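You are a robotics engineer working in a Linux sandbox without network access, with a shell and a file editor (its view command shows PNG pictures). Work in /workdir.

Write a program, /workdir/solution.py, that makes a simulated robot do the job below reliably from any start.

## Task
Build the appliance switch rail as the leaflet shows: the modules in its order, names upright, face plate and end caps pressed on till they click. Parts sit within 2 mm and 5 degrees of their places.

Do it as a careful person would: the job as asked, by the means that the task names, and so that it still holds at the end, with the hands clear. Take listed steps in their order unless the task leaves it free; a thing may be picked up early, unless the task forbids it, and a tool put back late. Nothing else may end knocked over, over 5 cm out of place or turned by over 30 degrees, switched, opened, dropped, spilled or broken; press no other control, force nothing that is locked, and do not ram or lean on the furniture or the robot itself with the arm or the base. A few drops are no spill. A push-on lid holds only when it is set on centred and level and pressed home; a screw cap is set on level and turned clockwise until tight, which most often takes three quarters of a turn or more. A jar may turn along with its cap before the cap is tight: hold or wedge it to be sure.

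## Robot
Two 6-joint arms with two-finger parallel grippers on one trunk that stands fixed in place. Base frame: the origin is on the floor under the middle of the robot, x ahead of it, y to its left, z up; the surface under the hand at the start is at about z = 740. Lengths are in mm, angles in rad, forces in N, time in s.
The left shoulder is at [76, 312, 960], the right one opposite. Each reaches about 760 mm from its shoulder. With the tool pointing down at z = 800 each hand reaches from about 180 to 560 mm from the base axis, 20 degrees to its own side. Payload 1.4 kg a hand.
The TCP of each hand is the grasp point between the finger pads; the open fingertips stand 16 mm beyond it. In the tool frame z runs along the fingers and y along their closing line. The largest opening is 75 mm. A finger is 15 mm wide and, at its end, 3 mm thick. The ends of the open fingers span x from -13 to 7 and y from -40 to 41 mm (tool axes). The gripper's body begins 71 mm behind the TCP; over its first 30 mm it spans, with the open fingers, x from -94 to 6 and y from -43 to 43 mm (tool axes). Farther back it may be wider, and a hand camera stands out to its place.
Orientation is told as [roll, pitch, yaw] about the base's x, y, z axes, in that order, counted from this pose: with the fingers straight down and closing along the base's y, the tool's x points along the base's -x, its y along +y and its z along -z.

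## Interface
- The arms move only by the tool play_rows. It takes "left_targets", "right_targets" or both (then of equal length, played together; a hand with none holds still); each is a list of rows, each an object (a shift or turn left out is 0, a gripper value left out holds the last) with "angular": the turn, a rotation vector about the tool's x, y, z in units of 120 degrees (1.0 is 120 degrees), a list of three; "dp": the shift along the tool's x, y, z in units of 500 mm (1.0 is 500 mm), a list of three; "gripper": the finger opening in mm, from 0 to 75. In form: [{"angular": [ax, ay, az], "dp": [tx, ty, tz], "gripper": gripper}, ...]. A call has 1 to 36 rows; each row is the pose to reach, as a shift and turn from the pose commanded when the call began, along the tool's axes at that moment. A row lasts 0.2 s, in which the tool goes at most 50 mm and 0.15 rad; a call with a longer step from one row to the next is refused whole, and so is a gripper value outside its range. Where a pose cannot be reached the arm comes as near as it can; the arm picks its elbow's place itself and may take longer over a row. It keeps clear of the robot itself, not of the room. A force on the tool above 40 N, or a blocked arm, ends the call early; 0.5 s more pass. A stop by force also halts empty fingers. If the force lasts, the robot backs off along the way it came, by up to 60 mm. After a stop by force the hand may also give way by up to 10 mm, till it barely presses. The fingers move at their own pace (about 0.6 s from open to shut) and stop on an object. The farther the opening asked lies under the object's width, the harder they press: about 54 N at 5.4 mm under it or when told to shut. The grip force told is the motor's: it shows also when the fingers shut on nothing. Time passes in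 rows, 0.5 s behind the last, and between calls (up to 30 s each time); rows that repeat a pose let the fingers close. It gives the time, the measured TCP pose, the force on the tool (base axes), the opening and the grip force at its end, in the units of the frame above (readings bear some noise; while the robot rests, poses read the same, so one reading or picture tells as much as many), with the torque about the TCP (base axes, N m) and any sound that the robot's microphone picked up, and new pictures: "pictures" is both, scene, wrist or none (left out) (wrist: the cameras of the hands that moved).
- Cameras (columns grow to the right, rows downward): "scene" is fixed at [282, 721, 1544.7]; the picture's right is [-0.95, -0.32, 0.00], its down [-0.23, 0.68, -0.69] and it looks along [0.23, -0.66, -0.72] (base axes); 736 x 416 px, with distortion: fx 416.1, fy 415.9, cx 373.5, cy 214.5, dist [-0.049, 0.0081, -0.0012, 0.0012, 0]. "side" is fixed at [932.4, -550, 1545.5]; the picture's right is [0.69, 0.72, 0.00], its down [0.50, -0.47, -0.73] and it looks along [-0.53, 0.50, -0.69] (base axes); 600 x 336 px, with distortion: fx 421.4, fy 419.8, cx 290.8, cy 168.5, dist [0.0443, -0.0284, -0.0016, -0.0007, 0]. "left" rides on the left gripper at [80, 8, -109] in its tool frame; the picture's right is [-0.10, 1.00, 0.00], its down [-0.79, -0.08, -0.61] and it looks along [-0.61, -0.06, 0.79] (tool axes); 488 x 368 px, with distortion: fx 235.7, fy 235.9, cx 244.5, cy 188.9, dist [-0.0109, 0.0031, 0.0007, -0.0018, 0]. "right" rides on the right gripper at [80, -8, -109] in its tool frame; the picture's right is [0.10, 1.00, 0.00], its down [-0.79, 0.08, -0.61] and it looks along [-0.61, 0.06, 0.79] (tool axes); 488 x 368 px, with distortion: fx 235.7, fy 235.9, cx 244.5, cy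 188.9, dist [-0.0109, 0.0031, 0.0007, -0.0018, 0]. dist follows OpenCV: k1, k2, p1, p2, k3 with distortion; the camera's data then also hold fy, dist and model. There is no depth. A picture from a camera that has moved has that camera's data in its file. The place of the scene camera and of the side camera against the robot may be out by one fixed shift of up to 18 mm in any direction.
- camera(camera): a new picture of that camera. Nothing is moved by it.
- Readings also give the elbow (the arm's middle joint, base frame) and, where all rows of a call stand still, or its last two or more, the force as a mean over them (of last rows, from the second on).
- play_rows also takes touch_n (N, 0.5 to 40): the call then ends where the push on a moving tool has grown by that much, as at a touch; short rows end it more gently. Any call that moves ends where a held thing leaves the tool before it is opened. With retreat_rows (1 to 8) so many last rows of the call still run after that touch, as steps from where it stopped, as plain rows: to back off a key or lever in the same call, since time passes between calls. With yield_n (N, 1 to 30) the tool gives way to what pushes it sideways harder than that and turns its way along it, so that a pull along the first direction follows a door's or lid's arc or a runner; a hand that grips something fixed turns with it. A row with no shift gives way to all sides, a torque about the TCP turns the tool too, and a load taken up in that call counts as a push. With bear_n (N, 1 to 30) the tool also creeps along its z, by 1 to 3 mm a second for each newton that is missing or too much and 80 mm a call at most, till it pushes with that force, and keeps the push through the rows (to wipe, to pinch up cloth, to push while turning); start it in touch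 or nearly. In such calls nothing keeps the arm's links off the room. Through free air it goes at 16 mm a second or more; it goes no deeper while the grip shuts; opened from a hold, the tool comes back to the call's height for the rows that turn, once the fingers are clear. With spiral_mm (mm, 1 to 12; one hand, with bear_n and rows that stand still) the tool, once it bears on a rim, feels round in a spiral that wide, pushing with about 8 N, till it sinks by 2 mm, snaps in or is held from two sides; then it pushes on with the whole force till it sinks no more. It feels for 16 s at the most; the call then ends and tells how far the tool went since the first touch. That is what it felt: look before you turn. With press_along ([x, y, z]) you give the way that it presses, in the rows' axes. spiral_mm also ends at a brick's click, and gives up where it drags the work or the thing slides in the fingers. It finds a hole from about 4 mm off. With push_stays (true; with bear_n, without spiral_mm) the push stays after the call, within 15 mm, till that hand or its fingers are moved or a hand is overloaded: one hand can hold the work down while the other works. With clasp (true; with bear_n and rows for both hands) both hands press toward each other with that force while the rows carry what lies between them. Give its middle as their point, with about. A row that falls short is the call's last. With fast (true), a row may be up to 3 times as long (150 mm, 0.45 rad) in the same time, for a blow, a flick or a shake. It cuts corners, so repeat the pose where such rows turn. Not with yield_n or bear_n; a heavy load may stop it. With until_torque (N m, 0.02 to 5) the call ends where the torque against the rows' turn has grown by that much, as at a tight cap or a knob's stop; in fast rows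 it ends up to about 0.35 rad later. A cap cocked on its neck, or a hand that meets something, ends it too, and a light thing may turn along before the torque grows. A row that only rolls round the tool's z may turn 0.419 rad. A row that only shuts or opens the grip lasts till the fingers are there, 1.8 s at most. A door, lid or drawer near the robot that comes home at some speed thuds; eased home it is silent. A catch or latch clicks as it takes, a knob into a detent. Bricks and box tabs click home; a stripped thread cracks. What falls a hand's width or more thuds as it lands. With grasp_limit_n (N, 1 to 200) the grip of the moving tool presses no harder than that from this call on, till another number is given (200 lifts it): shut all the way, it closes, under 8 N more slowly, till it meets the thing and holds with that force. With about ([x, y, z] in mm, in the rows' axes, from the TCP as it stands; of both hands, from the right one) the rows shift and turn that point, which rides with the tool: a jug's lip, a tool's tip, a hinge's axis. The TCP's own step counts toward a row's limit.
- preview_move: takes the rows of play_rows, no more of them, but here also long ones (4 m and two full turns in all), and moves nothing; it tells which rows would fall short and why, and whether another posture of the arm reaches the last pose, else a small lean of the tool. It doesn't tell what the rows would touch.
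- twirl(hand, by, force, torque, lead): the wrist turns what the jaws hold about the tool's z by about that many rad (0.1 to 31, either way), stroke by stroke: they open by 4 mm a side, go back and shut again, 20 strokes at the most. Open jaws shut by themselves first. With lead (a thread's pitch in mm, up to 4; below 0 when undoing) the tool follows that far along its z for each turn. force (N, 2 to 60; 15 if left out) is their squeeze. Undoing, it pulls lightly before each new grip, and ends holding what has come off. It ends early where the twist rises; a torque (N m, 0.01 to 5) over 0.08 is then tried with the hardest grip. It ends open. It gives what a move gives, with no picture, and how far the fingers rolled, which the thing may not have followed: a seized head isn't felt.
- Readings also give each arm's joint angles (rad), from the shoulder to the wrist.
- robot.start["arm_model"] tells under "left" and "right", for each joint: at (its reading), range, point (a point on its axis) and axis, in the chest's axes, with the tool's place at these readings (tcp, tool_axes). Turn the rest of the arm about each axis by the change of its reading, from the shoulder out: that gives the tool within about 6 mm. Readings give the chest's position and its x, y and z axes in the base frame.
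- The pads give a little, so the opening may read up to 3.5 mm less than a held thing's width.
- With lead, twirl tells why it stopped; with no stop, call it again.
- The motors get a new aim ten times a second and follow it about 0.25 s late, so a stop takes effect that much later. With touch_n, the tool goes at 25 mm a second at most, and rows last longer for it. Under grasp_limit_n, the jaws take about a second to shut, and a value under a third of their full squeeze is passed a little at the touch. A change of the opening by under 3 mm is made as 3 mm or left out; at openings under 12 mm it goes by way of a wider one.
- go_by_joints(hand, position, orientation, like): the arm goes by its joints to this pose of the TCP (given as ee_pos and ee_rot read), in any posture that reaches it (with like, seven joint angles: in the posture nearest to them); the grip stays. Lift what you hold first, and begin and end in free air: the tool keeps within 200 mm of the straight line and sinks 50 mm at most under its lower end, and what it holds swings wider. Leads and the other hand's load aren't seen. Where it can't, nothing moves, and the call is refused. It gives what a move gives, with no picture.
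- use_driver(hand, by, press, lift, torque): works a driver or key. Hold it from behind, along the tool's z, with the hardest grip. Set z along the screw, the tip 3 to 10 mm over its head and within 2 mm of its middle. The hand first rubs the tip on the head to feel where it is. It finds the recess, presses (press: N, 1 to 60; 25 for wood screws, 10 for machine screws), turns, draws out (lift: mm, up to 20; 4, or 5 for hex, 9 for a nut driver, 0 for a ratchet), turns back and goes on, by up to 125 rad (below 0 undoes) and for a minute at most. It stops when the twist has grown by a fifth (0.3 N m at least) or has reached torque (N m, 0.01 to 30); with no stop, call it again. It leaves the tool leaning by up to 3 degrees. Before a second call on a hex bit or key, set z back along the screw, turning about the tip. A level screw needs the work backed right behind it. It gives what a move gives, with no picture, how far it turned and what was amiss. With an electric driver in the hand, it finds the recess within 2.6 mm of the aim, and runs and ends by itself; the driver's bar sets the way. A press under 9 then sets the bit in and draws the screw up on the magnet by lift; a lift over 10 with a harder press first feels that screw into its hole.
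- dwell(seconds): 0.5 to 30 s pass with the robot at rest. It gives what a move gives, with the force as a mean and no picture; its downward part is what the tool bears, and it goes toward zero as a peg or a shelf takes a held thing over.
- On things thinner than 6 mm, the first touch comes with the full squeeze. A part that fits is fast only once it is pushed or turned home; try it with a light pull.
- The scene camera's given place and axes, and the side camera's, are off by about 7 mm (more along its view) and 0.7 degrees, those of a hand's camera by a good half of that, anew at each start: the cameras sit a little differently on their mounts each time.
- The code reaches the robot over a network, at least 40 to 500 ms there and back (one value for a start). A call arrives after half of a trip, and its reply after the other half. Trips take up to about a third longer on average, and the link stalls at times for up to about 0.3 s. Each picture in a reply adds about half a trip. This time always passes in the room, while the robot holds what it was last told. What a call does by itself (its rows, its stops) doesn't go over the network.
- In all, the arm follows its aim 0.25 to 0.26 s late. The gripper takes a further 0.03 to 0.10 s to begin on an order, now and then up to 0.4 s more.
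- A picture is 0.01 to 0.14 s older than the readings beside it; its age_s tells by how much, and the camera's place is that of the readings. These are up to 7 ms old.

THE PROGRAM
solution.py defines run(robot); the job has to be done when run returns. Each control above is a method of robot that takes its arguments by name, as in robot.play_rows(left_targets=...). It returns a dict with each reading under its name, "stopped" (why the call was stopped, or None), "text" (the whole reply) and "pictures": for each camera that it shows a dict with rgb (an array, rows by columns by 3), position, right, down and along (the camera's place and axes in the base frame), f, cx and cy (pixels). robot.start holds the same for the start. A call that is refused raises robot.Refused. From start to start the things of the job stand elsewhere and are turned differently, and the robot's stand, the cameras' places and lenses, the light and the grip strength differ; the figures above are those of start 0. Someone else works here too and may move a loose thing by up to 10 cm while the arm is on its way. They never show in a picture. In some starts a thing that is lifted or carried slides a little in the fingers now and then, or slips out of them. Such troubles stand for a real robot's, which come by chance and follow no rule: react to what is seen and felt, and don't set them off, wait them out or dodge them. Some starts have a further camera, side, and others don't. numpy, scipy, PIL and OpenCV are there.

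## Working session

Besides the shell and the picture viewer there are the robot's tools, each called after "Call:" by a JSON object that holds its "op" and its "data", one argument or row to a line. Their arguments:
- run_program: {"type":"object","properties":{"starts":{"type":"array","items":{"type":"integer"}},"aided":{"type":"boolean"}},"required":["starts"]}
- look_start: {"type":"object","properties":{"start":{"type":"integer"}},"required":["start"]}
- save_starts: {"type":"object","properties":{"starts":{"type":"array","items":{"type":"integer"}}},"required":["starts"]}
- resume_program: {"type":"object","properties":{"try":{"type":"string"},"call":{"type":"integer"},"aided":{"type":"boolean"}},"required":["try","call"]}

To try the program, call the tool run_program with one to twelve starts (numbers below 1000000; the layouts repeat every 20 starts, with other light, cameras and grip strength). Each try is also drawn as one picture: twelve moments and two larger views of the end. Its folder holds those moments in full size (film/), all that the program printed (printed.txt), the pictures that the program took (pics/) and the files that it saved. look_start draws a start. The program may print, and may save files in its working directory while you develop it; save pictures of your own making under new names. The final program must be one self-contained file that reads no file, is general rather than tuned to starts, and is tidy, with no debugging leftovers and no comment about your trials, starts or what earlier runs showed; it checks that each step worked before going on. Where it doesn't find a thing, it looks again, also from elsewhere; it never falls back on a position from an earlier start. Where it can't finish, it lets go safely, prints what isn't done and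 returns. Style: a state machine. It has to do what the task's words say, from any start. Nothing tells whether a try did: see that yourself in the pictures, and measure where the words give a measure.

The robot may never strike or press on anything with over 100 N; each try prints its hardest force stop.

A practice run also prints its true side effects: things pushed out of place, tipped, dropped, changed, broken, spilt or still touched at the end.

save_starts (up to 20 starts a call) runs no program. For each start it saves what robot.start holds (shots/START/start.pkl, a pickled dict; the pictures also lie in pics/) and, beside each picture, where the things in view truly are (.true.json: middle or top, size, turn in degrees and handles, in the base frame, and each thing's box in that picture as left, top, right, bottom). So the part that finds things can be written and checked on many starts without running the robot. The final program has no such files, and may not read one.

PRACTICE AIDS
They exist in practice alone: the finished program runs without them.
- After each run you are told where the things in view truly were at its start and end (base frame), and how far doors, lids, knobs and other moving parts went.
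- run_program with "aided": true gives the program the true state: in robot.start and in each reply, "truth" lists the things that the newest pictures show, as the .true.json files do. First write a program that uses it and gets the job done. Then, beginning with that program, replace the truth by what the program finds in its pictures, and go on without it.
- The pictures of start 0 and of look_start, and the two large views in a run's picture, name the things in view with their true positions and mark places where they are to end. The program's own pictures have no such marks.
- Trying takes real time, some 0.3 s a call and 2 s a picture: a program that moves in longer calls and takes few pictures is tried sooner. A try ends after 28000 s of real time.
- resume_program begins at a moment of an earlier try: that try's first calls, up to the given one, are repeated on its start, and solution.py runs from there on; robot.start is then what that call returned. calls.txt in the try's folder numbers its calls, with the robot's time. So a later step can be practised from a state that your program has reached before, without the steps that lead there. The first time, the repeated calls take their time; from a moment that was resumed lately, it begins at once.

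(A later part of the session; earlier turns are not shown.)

```bash
cd /workdir; cat src/a_geom.py src/b_kit.py src/c_view.py
```

```text
"""Builds the appliance switch rail with two soft arms and their hand cameras.

The arm readings are some degrees off, so every picture is fitted to edge models of the kit.
One Kalman filter holds the poses of the parts and the reading errors of both arms.
Parts go in corner first, which lets the soft joints take up the last millimetres.
Lengths are in mm, forces in N; angles are in rad unless a name or a table says degrees.
"""
from functools import partial
from itertools import cycle, permutations, product

import cv2
import numpy as np
from scipy.optimize import minimize

# --------------------------------------------------------------------------- poses

X, Y, Z = np.eye(3)


def rotation(rotvec):
    return cv2.Rodrigues(np.asarray(rotvec, float))[0]


def rotvec_of(R):
    v = np.array([R[2, 1] - R[1, 2], R[0, 2] - R[2, 0], R[1, 0] - R[0, 1]]) / 2
    sine, cosine = np.linalg.norm(v), (np.trace(R) - 1) / 2
    if cosine < -0.9:
        return cv2.Rodrigues(R)[0].ravel()
    return v * np.arctan2(sine, cosine) / sine if sine > 1e-12 else v


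def pose(place=(0, 0, 0), R=None):
    T = np.eye(4)
    T[:3, 3] = place
    if R is not None:
        T[:3, :3] = R
    return T


def shift(x=0.0, y=0.0, z=0.0):
    return pose((x, y, z))


def turn(axis, degrees):
    return pose(R=rotation(axis * np.radians(degrees)))


def inverse(T):
    return pose(-T[:3, :3].T @ T[:3, 3], T[:3, :3].T)


def carry(T, points):
    return np.asarray(points, float) @ T[:3, :3].T + T[:3, 3]


def about(point, motion):
    """The motion carried out about a point."""
    return pose(point) @ motion @ pose(-np.asarray(point, float))


def from_twist(twist):
    return pose(twist[:3], rotation(twist[3:]))


def to_twist(T):
    return np.r_[T[:3, 3], rotvec_of(T[:3, :3])]


def blend(A, B, share):
    return A @ from_twist(to_twist(inverse(A) @ B) * share)


def heading(T):
    return np.degrees(np.arctan2(T[1, 0], T[0, 0]))


def lean_of(T):
    """By how many degrees a pose is tipped about its own y axis."""
    return np.degrees(np.arctan2(-T[2, 0], T[2, 2]))


def gap(A, B):
    """Distance in mm and angle in degrees between two poses."""
    twist = to_twist(inverse(A) @ B)
    return np.linalg.norm(twist[:3]), np.degrees(np.linalg.norm(twist[3:]))


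def adjoint(T):
    """Maps a small twist in the frame T to the same motion in T's parent frame."""
    R = T[:3, :3]
    return np.block([[R, np.cross(T[:3, 3], R.T).T], [np.zeros((3, 3)), R]])


DOWN = pose(R=np.diag([-1.0, 1.0, -1.0]))


def pointing(yaw, tilt):
    """Fingers down, leaning by tilt degrees toward the direction yaw; the camera is behind."""
    return turn(Z, yaw) @ turn(Y, -tilt) @ DOWN


# --------------------------------------------------------------------------- the kit
# Part frames: x across the rail, y along it toward the gland, z up from the part's underside.

TABLE_Z, BOARD_Z, BOARD_THICK = 740.0, 752.0, 10.3
BOARD_HALF = (125.0, 430.0)
PITCH = 28.0
SLOT_Y = (3.5 - np.arange(8)) * PITCH
TROUGH_HIGH, GRID_HIGH, PLATE_HIGH, MODULE_HIGH, CAP_HIGH = 34.0, 15.8, 13.5, 43.7, 24.3
GRID_SINK, MODULE_SINK, PIN_LONG = 8.0, 28.3, 10.6
GRID_TOP, CAP_Y = TROUGH_HIGH - GRID_SINK + GRID_HIGH, 138.2
# How a fallen module may lie: its pose in a frame that has z up, and by how many degrees its flange lifts the head.
FALLEN = {"on its side": (shift(-12, 0, 10.7) @ turn(Y, 90) @ turn(Z, 90), 4.6),
          "on its edge": (shift(-12, 0, 17.6) @ turn(Y, 90), 7.2),
          "on its head": (shift(z=MODULE_HIGH) @ turn(Y, 180) @ turn(Z, 90), 0)}


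class Shape:
    """Edge points with their directions and face normals, and boxes that block the view."""

    def __init__(self, spacing=2.0):
        self.spacing = spacing
        self.points, self.along, self.normals, self.boxes = [], [], [], []
        self.rest = np.eye(4)

    def edge(self, a, b, normal_a, normal_b):
        a, b = np.array(a, float), np.array(b, float)
        length = np.linalg.norm(b - a)
        count = max(1, int((length - 2) / self.spacing))
        margin = min(1.5 / length, 1 / 3)
        for share in margin + (1 - 2 * margin) * (np.arange(count) + 0.5) / count:
            self.points.append(a + (b - a) * share)
            self.along.append((b - a) / length)
            self.normals.append([normal_a, normal_b])

    def rim(self, hx, hy, z, y=0.0, up=1, out=1, ends=True):
        for s in (1, -1):
            self.edge((s * hx, y - hy, z), (s * hx, y + hy, z), up * Z, out * s * X)
            if ends:
                self.edge((-hx, y + s * hy, z), (hx, y + s * hy, z), up * Z, out * s * Y)

    def posts(self, hx, hy, low, high):
        for s in (1, -1):
            for t in (1, -1):
                self.edge((s * hx, t * hy, low), (s * hx, t * hy, high), s * X, t * Y)

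    def ring(self, centre, radius):
        for angle in np.arange(12) * np.pi / 6:
            self.points.append(centre + radius * np.array([np.cos(angle), np.sin(angle), 0]))
            self.along.append([-np.sin(angle), np.cos(angle), 0])
            self.normals.append([Z, Z])

    def box(self, xs, ys, zs):
        self.boxes.append([[min(xs), min(ys), min(zs)], [max(xs), max(ys), max(zs)]])

    def ladder(self, hx, hy, low, high, window_x, window_y):
        for s in (1, -1):
            self.box((s * window_x, s * hx), (-hy, hy), (low, high))
        for ys in zip(np.r_[hy, SLOT_Y - window_y], np.r_[SLOT_Y + window_y, -hy]):
            self.box((-window_x, window_x), ys, (low, high))
        self.rim(hx, hy, high)
        self.posts(hx, hy, 0, high)
        for y in SLOT_Y:
            self.rim(window_x, window_y, high, y, out=-1)

    def finish(self):
        for name in ("points", "along", "normals", "boxes"):
            setattr(self, name, np.array(getattr(self, name), float))
        self.low, self.high = self.boxes[:, 0].min(0), self.boxes[:, 1].max(0)
        self.centre = (self.low + self.high) / 2
        self.radius = np.linalg.norm(self.high - self.centre)
        return self

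    def toppled(self, T, lean):
        """This shape in the pose T; at rest its +x end is raised by lean degrees."""
        shape = Shape()
        shape.points, shape.boxes = carry(T, self.points), np.sort(carry(T, self.boxes), axis=1)
        shape.along, shape.normals = (np.array(vectors) @ T[:3, :3].T for vectors in (self.along, self.normals))
        shape.rest = about(shape.boxes[..., 0].min() * X, turn(Y, -lean))
        return shape


def make_shapes():
    board = Shape(6.0)
    board.rim(*BOARD_HALF, 0)
    board.rim(*BOARD_HALF, -BOARD_THICK, up=-1)
    board.box((-BOARD_HALF[0], BOARD_HALF[0]), (-BOARD_HALF[1], BOARD_HALF[1]), (-BOARD_THICK, -0.6))

    trough = Shape()
    for s in (1, -1):
        trough.box((s * 24, s * 26.9), (-150.2, 150.2), (0, TROUGH_HIGH))
        trough.box((-26.9, 26.9), (s * 125.6, s * 150.2), (0, TROUGH_HIGH))
        for t in (1, -1):
            trough.ring(np.array([t * 14, s * CAP_Y, TROUGH_HIGH]), 4.1)
    trough.box((-26.9, 26.9), (-150.2, 150.2), (0, 2))
    trough.rim(26.9, 150.2, TROUGH_HIGH)
    trough.rim(24, 125.6, TROUGH_HIGH, out=-1)
    trough.posts(26.9, 150.2, 8, TROUGH_HIGH)

    grid = Shape()
    grid.ladder(23.5, 125, 0, GRID_HIGH, 18.2, 11.45)
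    grid.rim(23.5, 125, 0, up=-1)

    plate = Shape()
    plate.ladder(27, 125, PLATE_HIGH - 2, PLATE_HIGH, 15.7, 11.15)
    plate.rim(27, 125, 0, up=-1, ends=False)
    for s in (1, -1):
        plate.box((s * 25, s * 27), (-125, 125), (0, PLATE_HIGH))

    module = Shape()
    flange = MODULE_SINK + 1.5
    module.box((-17.6, 17.6), (-10.7, 10.7), (0, MODULE_SINK))
    module.box((-21.2, 21.2), (-13, 13), (MODULE_SINK, flange))
    module.box((-14.75, 14.75), (-10.4, 10.4), (flange, MODULE_HIGH))
    module.rim(17.6, 10.7, 0, up=-1)
    module.posts(17.6, 10.7, 0, MODULE_SINK)
    module.rim(21.2, 13, flange)
    module.rim(14.75, 10.4, MODULE_HIGH)
    module.posts(14.75, 10.4, flange, MODULE_HIGH)

    cap = Shape()
    cap.box((-26.3, 26.3), (-11.3, 11.3), (PIN_LONG, CAP_HIGH))
    cap.rim(26.3, 11.3, CAP_HIGH)
    cap.rim(26.3, 11.3, PIN_LONG, up=-1)
    cap.posts(26.3, 11.3, PIN_LONG, CAP_HIGH)

    shapes = dict(board=board, trough=trough, grid=grid, plate=plate, module=module, cap=cap)
    shapes.update({form: module.toppled(T, lean) for form, (T, lean) in FALLEN.items()})
    return {kind: shape.finish() for kind, shape in shapes.items()}


SHAPES = make_shapes()
COLOURS = ("red", "yellow", "green", "blue")
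KIT = ([("trough", "pale"), ("grid", "dark"), ("plate", "pale")] + [("module", colour) for colour in COLOURS]
       + [("module", "pale")] * 4 + [("cap", "dark")] * 2)
LONG = ("trough", "grid", "plate")


def name_of(kind, colour):
    if kind == "module":
        return f"{colour} module" if colour in COLOURS else "fuse"
    return {"plate": "face plate", "cap": "end cap"}.get(kind, kind)


class Part:
    """A thing of the kit. Its pose T is in the room, in the tool frame of its holder, or on its base."""

    def __init__(self, form, T, colour=None):
        self.form, self.T, self.colour = form, T, colour
        self.kind = "module" if form in FALLEN else form
        self.holder = self.base = None
        self.seen, self.match, self.askew = 0, 0.0, False

    @property
    def name(self):
        return name_of(self.kind, self.colour)

    @property
    def shape(self):
        return SHAPES[self.form]

    @property
    def world(self):
        if self.holder:
            return self.holder.tool @ self.T
        return self.base.T @ self.T if self.base else self.T

    def correct(self, step):
        self.T = self.T @ from_twist(step)


# --------------------------------------------------------------------------- pictures

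# Outline of the left hand's shut fingers as its camera sees them, in the tool frame.
FINGER_OUTLINE = np.array([
    [(5.8, -25.3, -57.8), (6.2, -24.8, -52.9), (6.0, -7.45, -11.1), (6.1, -1.8, 19.2),
     (1.6, -0.3, 16.85), (-5.25, -0.1, 16.2), (-18.1, -0.2, 2.55), (-54.7, -2.4, -40.55)],
    [(3.9, 24.95, -65.2), (5.95, 23.3, -48.9), (6.0, 7.4, -11.0), (6.0, 2.55, 15.7),
     (5.1, 0.35, 16.65), (-4.9, 0.15, 16.05), (-17.1, 0.2, 2.9), (-45.9, 2.05, -29.45)]])
FINGER_TIP = np.array([0.5, 0.0, 16.3])
RANDOM = np.random.default_rng(0)


def finger_outlines(side, opening):
    outlines = FINGER_OUTLINE + np.array([-Y, Y])[:, None] * opening / 2
    return outlines * (1, 1 if side == "left" else -1, 1)


def twisted(twists, points):
    """The points moved by each of the twists."""
    turned = np.array([rotation(twist[3:]).T for twist in twists], np.float32)
    return points.astype(np.float32) @ turned + twists[:, None, :3].astype(np.float32)


def climb(score, cov, tries):
    """The twist of the best score, from ever narrower random draws with the covariance cov."""
    root = np.linalg.cholesky(cov + 1e-10 * np.eye(6))
    best = np.zeros((1, 6))
    for width, count, keep in ((1.4, tries, 16), (0.45, tries // 2, 6), (0.15, tries // 4, 1)):
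        draws = np.r_[best, best[np.arange(count) % len(best)] + width * RANDOM.standard_normal((count, 6))]
        best = draws[np.argsort(0.002 * (draws ** 2).sum(1) - score(draws @ root.T))[:keep]]
    return root @ best[0]


def direction_of(normal):
    return np.round(np.arctan2(normal[:, 1], normal[:, 0]) * 8 / np.pi).astype(int) % 8


def edge_strengths(image):
    """Edge strength from 0 to 1 for eight directions of the edge's normal."""
    smooth = cv2.GaussianBlur(image, (0, 0), 0.8)
    gx, gy = cv2.Sobel(smooth, -1, 1, 0) / 8, cv2.Sobel(smooth, -1, 0, 1) / 8
    slopes = np.array([np.linalg.norm(gx * np.cos(a) + gy * np.sin(a), axis=2) for a in np.arange(8) * np.pi / 8], np.float32)
    strengths = np.maximum(slopes - 1.2 * np.roll(slopes, 4, 0), 0)
    return strengths / (strengths + 4)


def hsv(rgb):
    """Hue in degrees, saturation and value from 0 to 1."""
    rgb = np.asarray(rgb, np.float32)
    return np.moveaxis(cv2.cvtColor(rgb.reshape(1, -1, 3) / 255, cv2.COLOR_RGB2HSV).reshape(rgb.shape), -1, 0)


def tint(rgb):
    """A colour as log(red / green), log(blue / green) and a share of log(green)."""
    red, green, blue = np.moveaxis(np.log(np.asarray(rgb, np.float32) + 3), -1, 0)
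    return np.stack([red - green, blue - green, 0.3 * green], -1)


class View:
    """One picture with its camera model. T is the camera's pose."""

    def __init__(self, picture):
        self.rgb = picture["rgb"]
        self.height, self.width = self.rgb.shape[:2]
        self.focal = np.array([picture["f"], picture.get("fy", picture["f"])])
        self.centre = np.array([picture["cx"], picture["cy"]]) - 0.5
        self.dist = np.array(picture.get("dist", np.zeros(5)), float)
        u, _, vt = np.linalg.svd(np.array([picture["right"], picture["down"], picture["along"]]).T)
        self.T = pose(picture["position"], u @ vt)
        self.image = cv2.GaussianBlur(12 * np.sqrt(self.rgb.astype(np.float32) + 6), (0, 0), 0.6)
        self.mask = np.zeros((self.height, self.width), np.uint8)
        self.maps = self.wood_tint = None

    def pixels(self, points):
        """Pixels of points given in the camera frame."""
        depth = np.maximum(points[..., 2], 1e-3)
        x, y = np.clip(points[..., 0] / depth, -2, 2), np.clip(points[..., 1] / depth, -2, 2)
        k1, k2, p1, p2 = self.dist[:4].tolist()
        r2 = x * x + y * y
        radial = 1 + k1 * r2 + k2 * r2 * r2
        bent = np.stack([x * radial + 2 * p1 * x * y + p2 * (r2 + 2 * x * x),
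                         y * radial + 2 * p2 * x * y + p1 * (r2 + 2 * y * y)], -1)
        return bent * self.focal + self.centre

    def project(self, points):
        return self.pixels(carry(inverse(self.T), points))

    def cells(self, points):
        """Rows and columns of the pixels nearest to points given in the camera frame."""
        uv = self.pixels(points).round().astype(int)
        return np.clip(uv[..., 1], 0, self.height - 1), np.clip(uv[..., 0], 0, self.width - 1)

    def sample(self, uv, image=None):
        uv = uv.astype(np.float32)
        image = self.image if image is None else image
        return cv2.remap(image, uv[..., 0], uv[..., 1], cv2.INTER_LINEAR, borderMode=cv2.BORDER_REPLICATE)

    def clear(self, uv):
        """Which pixels lie in the picture and aren't hidden by the gripper."""
        u, v = uv[..., 0], uv[..., 1]
        inside = (u > 3) & (u < self.width - 4) & (v > 3) & (v < self.height - 4)
        return inside & (self.mask[(v * inside).astype(int), (u * inside).astype(int)] == 0)

    def hide_gripper(self, outlines, mount):
        fingers = self.pixels(carry(inverse(mount), outlines))
        for uv in fingers:
            polygon = np.r_[uv, [(uv[-1, 0], self.height), (uv[0, 0], self.height)]]
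            cv2.fillPoly(self.mask, [polygon.round().astype(np.int32)], 1)
        self.mask[int(fingers[:, 0, 1].min()) - 8:] = 1
        self.mask = cv2.dilate(self.mask, np.ones((7, 7), np.uint8))

    def visible(self, part, parts):
        """Indices of the part's edge points that this camera can see."""
        shape, T = part.shape, part.world
        eye = carry(inverse(T), self.T[:3, 3])
        rays = eye - shape.points
        facing = np.einsum("nkj,nj->nk", shape.normals, rays).max(1) > 0.08 * np.linalg.norm(rays, axis=1)
        local = carry(inverse(self.T) @ T, shape.points)
        index = np.flatnonzero(facing & (local[:, 2] > 30) & self.clear(self.pixels(local)))
        for other in parts:
            if not len(index):
                break
            M = inverse(other.world) @ T
            points = carry(M, shape.points[index])
            rays = carry(M, eye) - points
            share = np.clip(((other.shape.centre - points) * rays).sum(1) / (rays * rays).sum(1), 0, 1)
            near = np.linalg.norm(points + share[:, None] * rays - other.shape.centre, axis=1) < other.shape.radius + 1
            if not near.any():
                continue
            points, rays = points[near, None], rays[near, None] + 1e-9
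            shrink, start = (0.3, 0.0) if other is part else (-0.5, 0.005)
            a = (other.shape.boxes[:, 0] + shrink - points) / rays
            b = (other.shape.boxes[:, 1] - shrink - points) / rays
            enter, leave = np.minimum(a, b).max(2), np.maximum(a, b).min(2)
            near[near] = ((enter < leave) & (leave > start) & (enter < 1) & ((enter > start) | (other is not part))).any(1)
            index = index[~near]
        return index

    def edges(self, M, points, along):
        """Camera points, pixels, pixel normals and pixels per mm of edges in the frame M."""
        local = carry(M, points)
        uv = self.pixels(local)
        tangent = (self.pixels(local + 0.1 * along @ M[:3, :3].T) - uv) * 10
        scale = np.maximum(np.linalg.norm(tangent, axis=1), 1e-9)
        return local, uv, np.c_[-tangent[:, 1], tangent[:, 0]] / scale[:, None], scale

    def find_edges(self, uv, normal, spread):
        """Offset along the normal and weight of the best edge near each pixel."""
        reach = int(2 * spread + 1.5)
        steps = np.arange(-reach - 0.5, reach + 0.6, 0.5)
        line = uv[:, None] + steps[:, None] * normal[:, None]
        tangent = np.c_[normal[:, 1], -normal[:, 0]][:, None]
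        profile = sum(self.sample(line + k * tangent) for k in (-1, 0, 1)) / 3
        slope = np.linalg.norm(profile[:, 2:] - profile[:, :-2], axis=2)
        before, at, after, steps = slope[:, :-2], slope[:, 1:-1], slope[:, 2:], steps[2:-2]
        score = (at >= before) * (at > after) * at / (at + 12) * np.exp(-steps ** 2 / (2 * spread ** 2))
        best = np.arange(len(uv)), score.argmax(1)
        a, b, c = before[best], at[best], after[best]
        offset = steps[best[1]] + 0.5 * np.clip(0.5 * (a - c) / np.minimum(a - 2 * b + c, -1e-6), -1, 1)
        return offset, np.clip((b - 3) / 10, 0, 1) * (score[best] > 0)

    def pull(self, local, normal):
        """How the pixels move along their normals with a twist of the points about the camera."""
        depth = local[:, 2:]
        linear = self.focal[0] * np.c_[normal, -(normal * local[:, :2]).sum(1, keepdims=True) / depth] / depth
        return np.c_[linear, np.cross(local, linear)]

    def edge_maps(self):
        if self.maps is None:
            self.maps = np.array([cv2.GaussianBlur(np.where(self.mask > 0, np.float32(0.15), strength), (0, 0), 0.8)
                                  for strength in edge_strengths(self.image)])
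        return self.maps

    def wood(self):
        """How much each pixel looks like the board's wood, from 0 to 1."""
        rgb = cv2.GaussianBlur(self.rgb, (0, 0), 1.0)
        hue, saturation, _ = hsv(rgb)
        wood = np.clip((saturation - 0.2) / 0.12, 0, 1) * np.clip((14 - np.abs(hue - 29)) / 5, 0, 1)
        if self.wood_tint is None:
            return wood
        paper_to_wood = np.array([0.2, -0.24, 0])
        paleness = (self.wood_tint - tint(rgb)) @ paper_to_wood / (paper_to_wood @ paper_to_wood)
        return wood * np.clip((0.45 - paleness) / 0.3, 0, 1)

    def gauge_light(self, board):
        """Notes the tint that the board's wood has in this picture."""
        (rgb, shown), (wood, _) = (self.flatten(board.T, np.subtract(BOARD_HALF, 20), 3.0, image) for image in (self.rgb, self.wood()))
        bare = shown & (wood > 0.9)
        self.wood_tint = tint(np.percentile(rgb[bare], 60, axis=0)) if bare.sum() > 200 else None

    def flatten(self, T, half, step, image):
        """An image as it lies on the xy plane of T, rows along x, and which of its cells are in view."""
        xs, ys = (np.arange(-h, h + 1e-6, step) for h in half)
        uv = self.project(carry(T, np.stack(np.broadcast_arrays(xs[:, None], ys[None], 0.0), -1)))
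        return self.sample(uv, image), self.clear(uv)

    def scorer(self, chosen, parts, frame):
        """A function that tells how well the chosen parts fit the edges after each of some twists in a frame."""
        found = []
        for part in chosen:
            index = self.visible(part, parts)
            if len(index):
                found.append(self.edges(inverse(self.T) @ part.world, part.shape.points[index], part.shape.along[index]))
        if sum(len(local) for local, *_ in found) < 12:
            return lambda twists: np.zeros(len(twists))
        local, _, normal, scale = (np.concatenate(column) for column in zip(*found))
        some = np.random.default_rng(0).permutation(len(local))[:260]
        local, weight, direction = local[some], np.minimum(scale[some], 2), direction_of(normal[some])
        maps, M = self.edge_maps(), inverse(self.T) @ frame
        to_camera, pivot = adjoint(pose(R=M[:3, :3])), M[:3, 3].astype(np.float32)

        def score(twists):
            return maps[(direction, *self.cells(twisted(twists @ to_camera.T, local - pivot) + pivot))] @ weight / weight.sum()

        return score

    def search(self, chosen, parts, cov, tries=None):
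        """The twist of the chosen parts about the camera, drawn from cov, that fits the edges best."""
        return climb(self.scorer(chosen, parts, self.T), cov, tries or (6000 if np.trace(cov[3:, 3:]) > 0.025 ** 2 else 1200))

    def search_wood(self, board, cov):
        """The twist of the board about the camera that lets it cover most of the wood and least of all else."""
        uv = np.argwhere(self.mask[::4, ::4] == 0)[:, ::-1] * 4
        worth = self.sample(uv[None], cv2.GaussianBlur(self.wood(), (0, 0), 2.0))[0] - 0.3
        rays = np.c_[(uv - self.centre) / self.focal, np.ones(len(uv))]
        M, root = inverse(self.T) @ board.T, np.linalg.cholesky(cov + 1e-10 * np.eye(6))

        def cost(draw, softness):
            camera = inverse(from_twist(root @ draw) @ M)
            eye, way = camera[:3, 3], rays @ camera[:3, :3].T
            slope = way[:, :2] / np.maximum(-way[:, 2:], 1e-3)
            top, bottom = ((BOARD_HALF - np.abs(eye[:2] + slope * (eye[2] + depth))).min(1) for depth in (0, BOARD_THICK))
            return draw @ draw - np.tanh(np.maximum(top, bottom) / softness) @ worth

        best = np.zeros(6)
        for softness in (15, 3):
            best = minimize(cost, best, (softness,), "L-BFGS-B", options={"maxiter": 30}).x
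        return root @ best


def fit_mount(view, side, opening, nominal):
    """The camera's true pose in the tool frame, from the outline of the fingers in its picture."""
    points, along, inward = [], [], []
    for outline, sign in zip(finger_outlines(side, opening), (1, -1) if side == "left" else (-1, 1)):
        for a, b, count in zip(outline, outline[1:], (5, 14, 10, 1, 4, 8, 12)):
            for share in (np.arange(count) + 0.5) / count:
                points.append(a + (b - a) * share)
                along.append((b - a) / np.linalg.norm(b - a))
                inward.append(sign)
    points, along = np.array(points), np.array(along)
    local, _, normal, _ = view.edges(inverse(nominal), points, along)
    shifts = np.array(np.meshgrid(*[np.arange(-8, 8.1)] * 3)).reshape(3, -1).T
    uv = view.pixels(local + shifts[:, None])
    grey = cv2.GaussianBlur(view.image.sum(2), (0, 0), 1.0)
    contrast = (view.sample(uv - 1.5 * normal, grey) - view.sample(uv + 1.5 * normal, grey)) * inward
    mount = nominal @ pose(-shifts[(contrast / (np.abs(contrast) + 40)).sum(1).argmax()])
    prior = np.diag(1 / np.array([3, 3, 3, 0.004, 0.004, 0.004]) ** 2)
    for spread in (3, 2, 2, 1.5, 1.2, 1, 1):
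        local, uv, normal, _ = view.edges(inverse(mount), points, along)
        offset, weight = view.find_edges(uv, normal, spread)
        weight = 3 * weight / (1 + (2 * offset / spread) ** 2)
        J = -view.pull(local, normal)
        away = to_twist(inverse(nominal) @ mount)
        mount = mount @ from_twist(np.linalg.solve(prior + (J.T * weight) @ J, J.T @ (weight * offset) - prior @ away))
    return mount
```

```bash
cd /workdir; cat src/d_belief.py src/e_arm.py
```

```text
# --------------------------------------------------------------------------- the filter

POOR_MATCH = 0.65
# Errors of an arm's readings: joint offsets, joint flex, base shift, fixed and passing twist of the tool.
ERROR_SPREAD = np.r_[0.02, 0.03, 0.05, 0.07, 0.05, 0.05, [0.04] * 6, [5.0] * 6, [0.01] * 3, [1.3] * 3, [0.004] * 3]
JOLT_SPREAD = np.r_[np.zeros(21), [3.0] * 3, [0.012] * 3]


def spread6(flat, high, tip, spin):
    """Covariance of a part's pose: mm sideways, mm up, degrees of tipping, degrees about z."""
    return np.diag(np.r_[flat, flat, high, np.radians([tip, tip, spin])] ** 2)


def in_grip(part, across, slide, rock, swing):
    """Covariance of a held part: between the pads it mostly slides toward the fingertips and swings."""
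    M = adjoint(inverse(part.T))
    return M @ np.diag(np.r_[0.5 * slide, across, slide, np.radians([rock, swing, rock])] ** 2) @ M.T


def nudged(part):
    """Covariance of a part that has slid in the fingers or been pushed a little."""
    return in_grip(part, 0.3, 4.0, 0.5, 6.0) if part.holder else spread6(2.5, 0, 0, np.degrees(2 / part.shape.radius))


def mean_match(parts):
    weights = np.sqrt([part.seen for part in parts])
    return weights @ [part.match for part in parts] / weights.sum() if weights.any() else 1.0


class Belief:
    """Joint Kalman filter over the reading errors of the arms and the poses of the parts."""

    def __init__(self):
        self.cov = np.zeros((0, 0))
        self.rows = {}
        self.parts = []

    def enter(self, thing, cov):
        """Takes a thing in, or forgets what was known about it."""
        if thing not in self.rows:
            self.rows[thing] = slice(len(self.cov), len(self.cov) + len(cov))
            self.cov = np.pad(self.cov, (0, len(cov)))
            if isinstance(thing, Part):
                self.parts.append(thing)
        rows = self.rows[thing]
        self.cov[rows], self.cov[:, rows] = 0, 0
        self.cov[rows, rows] = cov

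    def forget(self, part):
        self.enter(part, np.eye(6))
        self.parts.remove(part)

    def anchor(self, board, arms, flat, spin):
        """Lets the board define the room's frame; the doubt about its place goes to both arms alike."""
        self.enter(board, spread6(0.1, 0.3, 0.02, 0.01))
        common = np.zeros((len(self.cov), 3))
        for arm in arms:
            first = self.rows[arm].start
            common[first, 2] = arm.axes[0, 2]
            common[first + 12:first + 15] = np.c_[X, Y, np.cross(Z, arm.pivots[0] - board.T[:3, 3])]
        self.cov += common @ np.diag([flat ** 2, flat ** 2, np.radians(spin) ** 2]) @ common.T

    def attach(self, part, base, T):
        """From now on the part rides on its base, near the pose T there."""
        part.base, part.T = base, T
        self.enter(part, spread6(0.3, 0.2, 0.05, np.degrees(0.3 / part.shape.radius)))

    def loosen(self, thing, cov):
        self.cov[self.rows[thing], self.rows[thing]] += cov

    def fade(self, arm, keep, noise):
        """Lets the passing share of an arm's error decay while the arm moves."""
        rows = slice(self.rows[arm].stop - 6, self.rows[arm].stop)
        arm.error[-6:] *= keep
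        self.cov[rows] *= keep
        self.cov[:, rows] *= keep
        self.cov[rows, rows] += noise

    def correct(self, step):
        for thing, rows in self.rows.items():
            thing.correct(step[rows])

    def snapshot(self):
        states = [(thing.T, thing.seen, thing.match) if isinstance(thing, Part) else thing.error.copy() for thing in self.rows]
        return self.cov.copy(), states

    def restore(self, snapshot):
        self.cov = snapshot[0].copy()
        for thing, state in zip(self.rows, snapshot[1]):
            if isinstance(thing, Part):
                thing.T, thing.seen, thing.match = state
            else:
                thing.correct(state - thing.error)

    def observe(self, arm, view, firm=()):
        """Fits the picture. Where the fit is poor, it tries again with more freedom and keeps the best."""
        parts = [part for part in self.parts if part.holder in (None, arm)]
        scene = [part for part in parts if not part.holder]
        before = self.snapshot()
        view.gauge_light(next(part for part in parts if part.kind == "board"))
        self.update(arm, view, parts)
        best, kept = mean_match(parts), self.snapshot()
        poor = [part for part in parts if part.seen > 40 and part.match < POOR_MATCH and part not in firm
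                and part.kind not in ("board", "trough") and not part.base]
        retries = [(0.01, {part: nudged(part) for part in poor})] if poor else []
        if mean_match(scene) < (0.88 if len(scene) == 1 else 0.78):
            retries += [(0.02, {arm: np.diag(JOLT_SPREAD ** 2)}), (0.04, {arm: np.diag((0.25 * ERROR_SPREAD) ** 2)})]
        for margin, freedom in retries:
            self.restore(before)
            for thing, cov in freedom.items():
                self.loosen(thing, cov)
            self.update(arm, view, parts)
            if mean_match(parts) > best + margin:
                best, kept = mean_match(parts), self.snapshot()
        self.restore(kept)
        view.T = arm.camera

    def doubt(self, part):
        """Roughly how far, in mm, the part's edges may lie from where they are thought to be."""
        variance = np.diag(self.cov)[self.rows[part]]
        return np.sqrt(variance[:3].max() + variance[3:].max() * part.shape.radius ** 2)

    def align(self, arm, view, thing, search):
        """Moves an arm's or a part's estimate to where a search of the picture puts it, and returns the step."""
        view.T, own = arm.camera, self.rows[thing]
        J = -arm.camera_jacobian() if thing is arm else adjoint(inverse(view.T) @ thing.world)
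        cov = J @ self.cov[own, own] @ J.T
        twist = search(cov)
        step = np.zeros(len(self.cov))
        step[own] = self.cov[own, own] @ J.T @ np.linalg.solve(cov + 1e-10 * np.eye(6), twist)
        self.correct(step)
        return step

    def update(self, arm, view, parts):
        """One filter step with a picture of the arm's camera: coarse searches, then a fit to the edges."""
        rows, prior = self.rows[arm], np.linalg.inv(self.cov)
        vague = [part for part in parts if self.doubt(part) > (1.5 if part.holder else 2.5) and not part.base]
        known = [part for part in parts if not part.holder and (part.base or part) not in vague]
        if len(parts) == 1:
            total = self.align(arm, view, arm, partial(view.search_wood, *parts))
            total += self.align(arm, view, arm, lambda cov: view.search(known, parts, cov / 400, 4000))
        else:
            total = self.align(arm, view, arm, partial(view.search, known, parts))
        for thing in vague:
            riders = [part for part in parts if (part.base or part) is thing]
            total += self.align(arm, view, thing, partial(view.search, riders, parts))
        for stage, spread in enumerate((2.5, 2.0, 1.6, 1.3, 1.1, 1.1) if len(parts) > 1 else (1.6, 1.3, 1.1, 1.1)):
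            view.T = arm.camera
            if stage % 2 == 0:
                shown = [(part, view.visible(part, parts)) for part in parts]
            found = []
            for part, index in shown:
                part.seen, part.match = len(index), 0.0
                if len(index):
                    points = part.shape.points[index]
                    _, uv, normal, scale = view.edges(inverse(view.T) @ part.world, points, part.shape.along[index])
                    offset, weight = view.find_edges(uv, normal, spread)
                    part.match = np.mean((np.abs(offset) < 1) & (weight > 0.1))
                    found.append((part, points, uv + offset[:, None] * normal, normal, weight * np.minimum(scale / 1.5, 1)))
            for _ in range(2):
                information, gradient = prior.copy(), -prior @ total
                to_camera, camera_jacobian = inverse(arm.camera), arm.camera_jacobian()
                for part, points, target, normal, weight in found:
                    M = to_camera @ part.world
                    local = carry(M, points)
                    miss = ((target - view.pixels(local)) * normal).sum(1)
                    weight = 0.7 * weight / (1 + (2 * miss / spread) ** 2)
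                    pull = view.pull(local, normal)
                    chain = np.zeros((6, len(prior)))
                    chain[:, self.rows[part]] = adjoint(M)
                    if part.base:
                        chain[:, self.rows[part.base]] = adjoint(to_camera @ part.base.T)
                    if part.holder is not arm:
                        chain[:, rows] = -camera_jacobian
                    information += chain.T @ ((pull.T * weight) @ pull) @ chain
                    gradient += chain.T @ (pull.T @ (weight * miss))
                step = np.linalg.solve(information, gradient)
                total += step
                self.correct(step)
        cov = np.linalg.inv(information)
        self.cov = (cov + cov.T) / 2


# --------------------------------------------------------------------------- the arms

JOINTS = [0, 1, 3, 4, 5, 6]
STIFFNESS = np.array([80, 80, 80, 10, 10, 10]) * 1000.0
FRICTION_LAG = np.array([3.5, 17, 12, 8, 8, 7]) / 1000
BACKLASH = np.array([0.003, 0, 0, 0, 0, 0])
FLEX = np.array([0.1, 0.1, 0.04, 0.05, 0.12, 0.08])
STRAIGHTEST_ELBOW, EASY = 0.3, 0.6


class Trouble(Exception):
    """A step didn't work."""


class Lost(Trouble):
    def __init__(self, part):
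        super().__init__(f"the {part.name} isn't where it was")
        self.part = part


class Arm:
    """One arm, steered in joint space with allowance for its soft, sticky joints."""

    def __init__(self, robot, side, belief):
        self.robot, self.side, self.belief = robot, side, belief
        self.sign = 1 if side == "left" else -1
        model, chest = robot.start["arm_model"][side], np.array(robot.start["chest position"])
        self.zero = np.array(model["at"])[JOINTS]
        self.limits = np.array(model["range"])[JOINTS].T
        self.pivots = np.array(model["point"])[JOINTS] + chest
        axes = np.array(model["axis"])[JOINTS]
        self.axes = axes / np.linalg.norm(axes, axis=1, keepdims=True)
        u, _, vt = np.linalg.svd(np.array(model["tool_axes"]).T)
        self.zero_tool = pose(np.array(model["tcp"]) + chest, u @ vt)
        self.error = np.zeros(len(ERROR_SPREAD))
        belief.enter(self, np.diag(ERROR_SPREAD ** 2))
        self.sag, self.lag = np.zeros(6), FRICTION_LAG.copy()
        self.held, self.adrift, self.clicks = None, True, 0
        self.q = np.array(robot.start[side + "_joint angles"])[JOINTS]
        self.ordered, self.slack = self.q, np.zeros(6)
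        self.read(robot.start)
        self.ordered, self.last_look = self.q, self.tool
        view = View(robot.start["pictures"][side])
        self.mount = fit_mount(view, side, self.opening, inverse(self.reading) @ view.T)

    def forward(self, q):
        """Pose of the tool and its Jacobian in the base frame."""
        T, axes, pivots = np.eye(4), [], []
        for axis, pivot, angle in zip(self.axes, self.pivots, q - self.zero):
            axes.append(T[:3, :3] @ axis)
            pivots.append(carry(T, pivot))
            R = rotation(axis * angle)
            T = T @ pose(pivot - R @ pivot, R)
        T = T @ self.zero_tool
        return T, np.hstack([np.cross(axes, T[:3, 3] - np.array(pivots)), axes]).T

    def solve(self, T, q, low=-np.inf, high=np.inf):
        """Joint angles near q and within bounds for a pose of the model, and the distance that remains."""
        scale = np.array([1, 1, 1, 200, 200, 200])
        q = np.clip(q, low, high)
        for _ in range(60):
            now, J = self.forward(q)
            miss = np.r_[T[:3, 3] - now[:3, 3], rotvec_of(T[:3, :3] @ now[:3, :3].T)] * scale
            J = J * scale[:, None]
            step = np.linalg.solve(J.T @ J + 20 * np.eye(6), J.T @ miss)
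            J = J * ~((q <= low) & (step < 0) | (q >= high) & (step > 0))
            step = np.linalg.solve(J.T @ J + 20 * np.eye(6), J.T @ miss)
            if np.abs(step).max() < 2e-5:
                break
            q = np.clip(q + step * min(1, 0.3 / np.abs(step).max()), low, high)
        return q, np.linalg.norm(miss)

    def joints_for(self, T, q):
        """Joint readings at which the unloaded tool truly has the pose T, and the distance that remains."""
        offsets, base, tool = self.error[:6], self.error[12:15], self.error[15:21] + self.error[21:]
        low, high = self.limits[0] + 0.04, self.limits[1] - 0.04
        low[2] = STRAIGHTEST_ELBOW
        q, miss = self.solve(pose(-base) @ T @ inverse(from_twist(tool)), q + offsets, low + offsets, high + offsets)
        return q - offsets, miss

    def ease(self, T):
        """How far a pose is from a straight elbow and from the joints' stops; 0 if it is out of reach."""
        q, miss = self.joints_for(T, self.zero)
        return 0.0 if miss > 0.5 else min(q[2], 0.1 + 4 * np.abs(self.limits - q).min())

    def eased(self, T):
        """The pose T, leaning outward as far as is needed to reach it with ease."""
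        outward = (T[:3, 3] - self.pivots[0]) * (1, 1, 0)
        axis = np.cross(outward / np.linalg.norm(outward), Z)
        best = 0.0, T
        for lean in range(0, 40, 3):
            leaning = about(T[:3, 3], turn(axis, lean)) @ T
            ease = self.ease(leaning)
            if ease > EASY:
                return leaning
            if ease > best[0] + 0.05:
                best = ease, leaning
        return best[1]

    def correct(self, step):
        self.error += step
        self.locate()

    def locate(self):
        self.links = self.q - self.slack - (FLEX + self.error[6:12]) * self.load
        T, self.jacobian = self.forward(self.links + self.error[:6])
        self.tool = pose(self.error[12:15]) @ T @ from_twist(self.error[15:21] + self.error[21:])

    @property
    def camera(self):
        return self.tool @ self.mount

    def camera_jacobian(self):
        """Twist of the camera in its own frame for a change of each error term."""
        to_tool = adjoint(pose(R=self.tool[:3, :3].T))
        joints = to_tool @ self.jacobian
        return adjoint(inverse(self.mount)) @ np.hstack([joints, -joints * self.load, to_tool[:, :3], np.eye(6), np.eye(6)])

    def call(self, control, **arguments):
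        """Calls the robot and listens: a part snaps when it latches and pops when it comes loose."""
        reply = control(**arguments)
        for line in reply["text"].split("\n"):
            if line.startswith("heard"):
                self.clicks += line.count("snap") - line.count("pop")
        return reply

    def read(self, reply):
        roll, pitch, yaw = np.degrees(reply[self.side + "_ee_rot"])
        self.reading = pose(reply[self.side + "_ee_pos"]) @ turn(Z, yaw) @ turn(Y, pitch) @ turn(X, roll) @ DOWN
        self.q = self.solve(self.reading, np.array(reply[self.side + "_joint angles"])[JOINTS])[0]
        stretch = self.ordered - self.q - self.sag
        self.load = stretch - np.clip(stretch, -self.lag, self.lag)
        self.opening = reply[self.side + "_grip_width"]
        self.force = np.array(reply[self.side + "_ft_force"])
        self.reply = reply
        self.locate()

    def play(self, orders, grip=None):
        """Sends joint orders as rows."""
        steps = [self.ordered]
        for order in orders:
            distance, angle = gap(self.forward(steps[-1])[0], self.forward(order)[0])
            count = int(max(distance / 45, angle / 8)) + 1
            steps.extend(np.linspace(steps[-1], order, count + 1)[1:])
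        for first in range(1, len(steps), 36):
            chunk, origin = steps[first:first + 36], inverse(self.forward(self.ordered)[0])
            twists = [to_twist(origin @ self.forward(order)[0]) for order in chunk]
            rows = [{"dp": list(t[:3] / 500), "angular": list(t[3:] / np.radians(120))} for t in twists]
            if grip is not None:
                rows = [dict(row, gripper=float(grip)) for row in rows]
            reply = self.call(self.robot.play_rows, **{self.side + "_targets": rows})
            for order in chunk:
                q = np.clip(self.q, order - self.sag - self.lag, order - self.sag + self.lag)
                self.q, self.slack = q, np.clip(self.slack + q - self.q, -BACKLASH, BACKLASH)
            self.ordered = chunk[-1]
            self.read(reply)
            if reply["stopped"]:
                self.ordered, self.adrift = self.q, True
                self.read(reply)
                raise Trouble(f"the {self.side} arm was stopped: {reply['stopped']}")

    def follow(self, poses, forces=None, grip=None):
        """Leads the tool through true poses, one a row, pushing with the given forces."""
        links, orders = self.links, []
        way = np.clip((self.ordered - self.q - self.sag) / self.lag, -1, 1)
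        slack = self.slack
        for k, T in enumerate(poses):
            previous, (links, miss) = links, self.joints_for(T, links)
            if miss > 25:
                raise Trouble(f"the {self.side} hand can't reach {T[:3, 3].round()}")
            way = np.clip(way + (links - previous) / (0.1 * self.lag), -1, 1)
            slack = np.clip(slack + (links - previous) * 10, -BACKLASH, BACKLASH)
            q = links + slack
            orders.append(q + self.sag + way * self.lag)
            if forces is not None:
                orders[-1] += (1 + FLEX) * (self.forward(q)[1].T @ forces[k]) / STIFFNESS
        self.play(orders, grip)
        if forces is None and not self.adrift:
            miss = np.clip(q - self.q, -0.02, 0.02) * (np.abs(way) > 0.9)
            self.sag += 0.4 * miss
            self.lag = np.clip(self.lag + 0.15 * miss * way, 0.4 * FRICTION_LAG, 2 * FRICTION_LAG)

    def move(self, *waypoints, pace=35.0, grip=None):
        """Moves through free air along straight lines and eases into the last pose."""
        poses, start = [], self.tool
        for T in waypoints:
            distance, angle = gap(start, T)
            length = max(distance / pace, angle / min(6.5, pace / 3), 0.5)
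            shares = np.arange(1, int(length) + 2) / (int(length) + 1)
            if T is waypoints[-1]:
                last = 1 - 1 / len(shares)
                shares = np.r_[shares[:-1], 1 - (1 - last) * np.array([0.4, 0.12, 0.02, 0])]
            poses += [blend(start, T, share) for share in shares]
            start = T
        self.follow(poses, grip=grip)

    def grip(self, opening):
        self.play([self.ordered] * 3, opening)

    def bear(self, force):
        """Presses straight down with a force."""
        aim, before = self.forward(self.ordered)[0], self.force[2]
        reply = self.call(self.robot.play_rows, **{self.side + "_targets": [{"dp": [0.0, 0.0, 0.0]}] * 10},
                          bear_n=force, press_along=list(aim[:3, :3].T @ -Z))
        height = self.reading[2, 3]
        self.read(reply)
        J = self.forward(self.q)[1]
        stiffness = np.linalg.inv((J / STIFFNESS) @ J.T)[2, 2]
        crept = height - self.reading[2, 3] + (self.force[2] - before) / stiffness
        self.ordered = self.q if reply["stopped"] else self.solve(shift(z=-crept) @ aim, self.ordered)[0]
        self.read(reply)
        self.adrift = True

    def settle(self):
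        """After a press the robot's aim is known only roughly; a move by the joints sets it anew."""
        if self.adrift:
            reply = self.call(self.robot.go_by_joints, hand=self.side, position=self.reply[self.side + "_ee_pos"],
                              orientation=self.reply[self.side + "_ee_rot"], like=self.reply[self.side + "_joint angles"])
            self.ordered, self.adrift = self.q, False
            self.read(reply)

    def snap(self):
        view = View(self.call(self.robot.camera, camera=self.side)["pictures"][self.side])
        view.hide_gripper(finger_outlines(self.side, self.opening), self.mount)
        view.T = self.camera
        return view

    def look(self, touching=False):
        """Takes a picture and brings the filter up to date with it."""
        view = self.snap()
        distance, angle = gap(self.last_look, self.tool)
        keep = np.exp(-distance / 200 - angle / 50 - (0.5 if touching else 0.06))
        self.belief.fade(self, keep, np.diag(ERROR_SPREAD[-6:] ** 2) * (1 - keep ** 2))
        self.locate()
        for part in self.belief.parts:
            if part.holder:
                self.belief.loosen(part, in_grip(part, 0.05, 0.12, 0.1, 0.4))
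            elif part.kind != "board" and not part.base:
                self.belief.loosen(part, spread6(0.08, 0, 0, np.degrees(0.05 / part.shape.radius)))
        self.belief.observe(self, view, [self.held] if touching else [])
        self.last_look = self.tool
        return view
```

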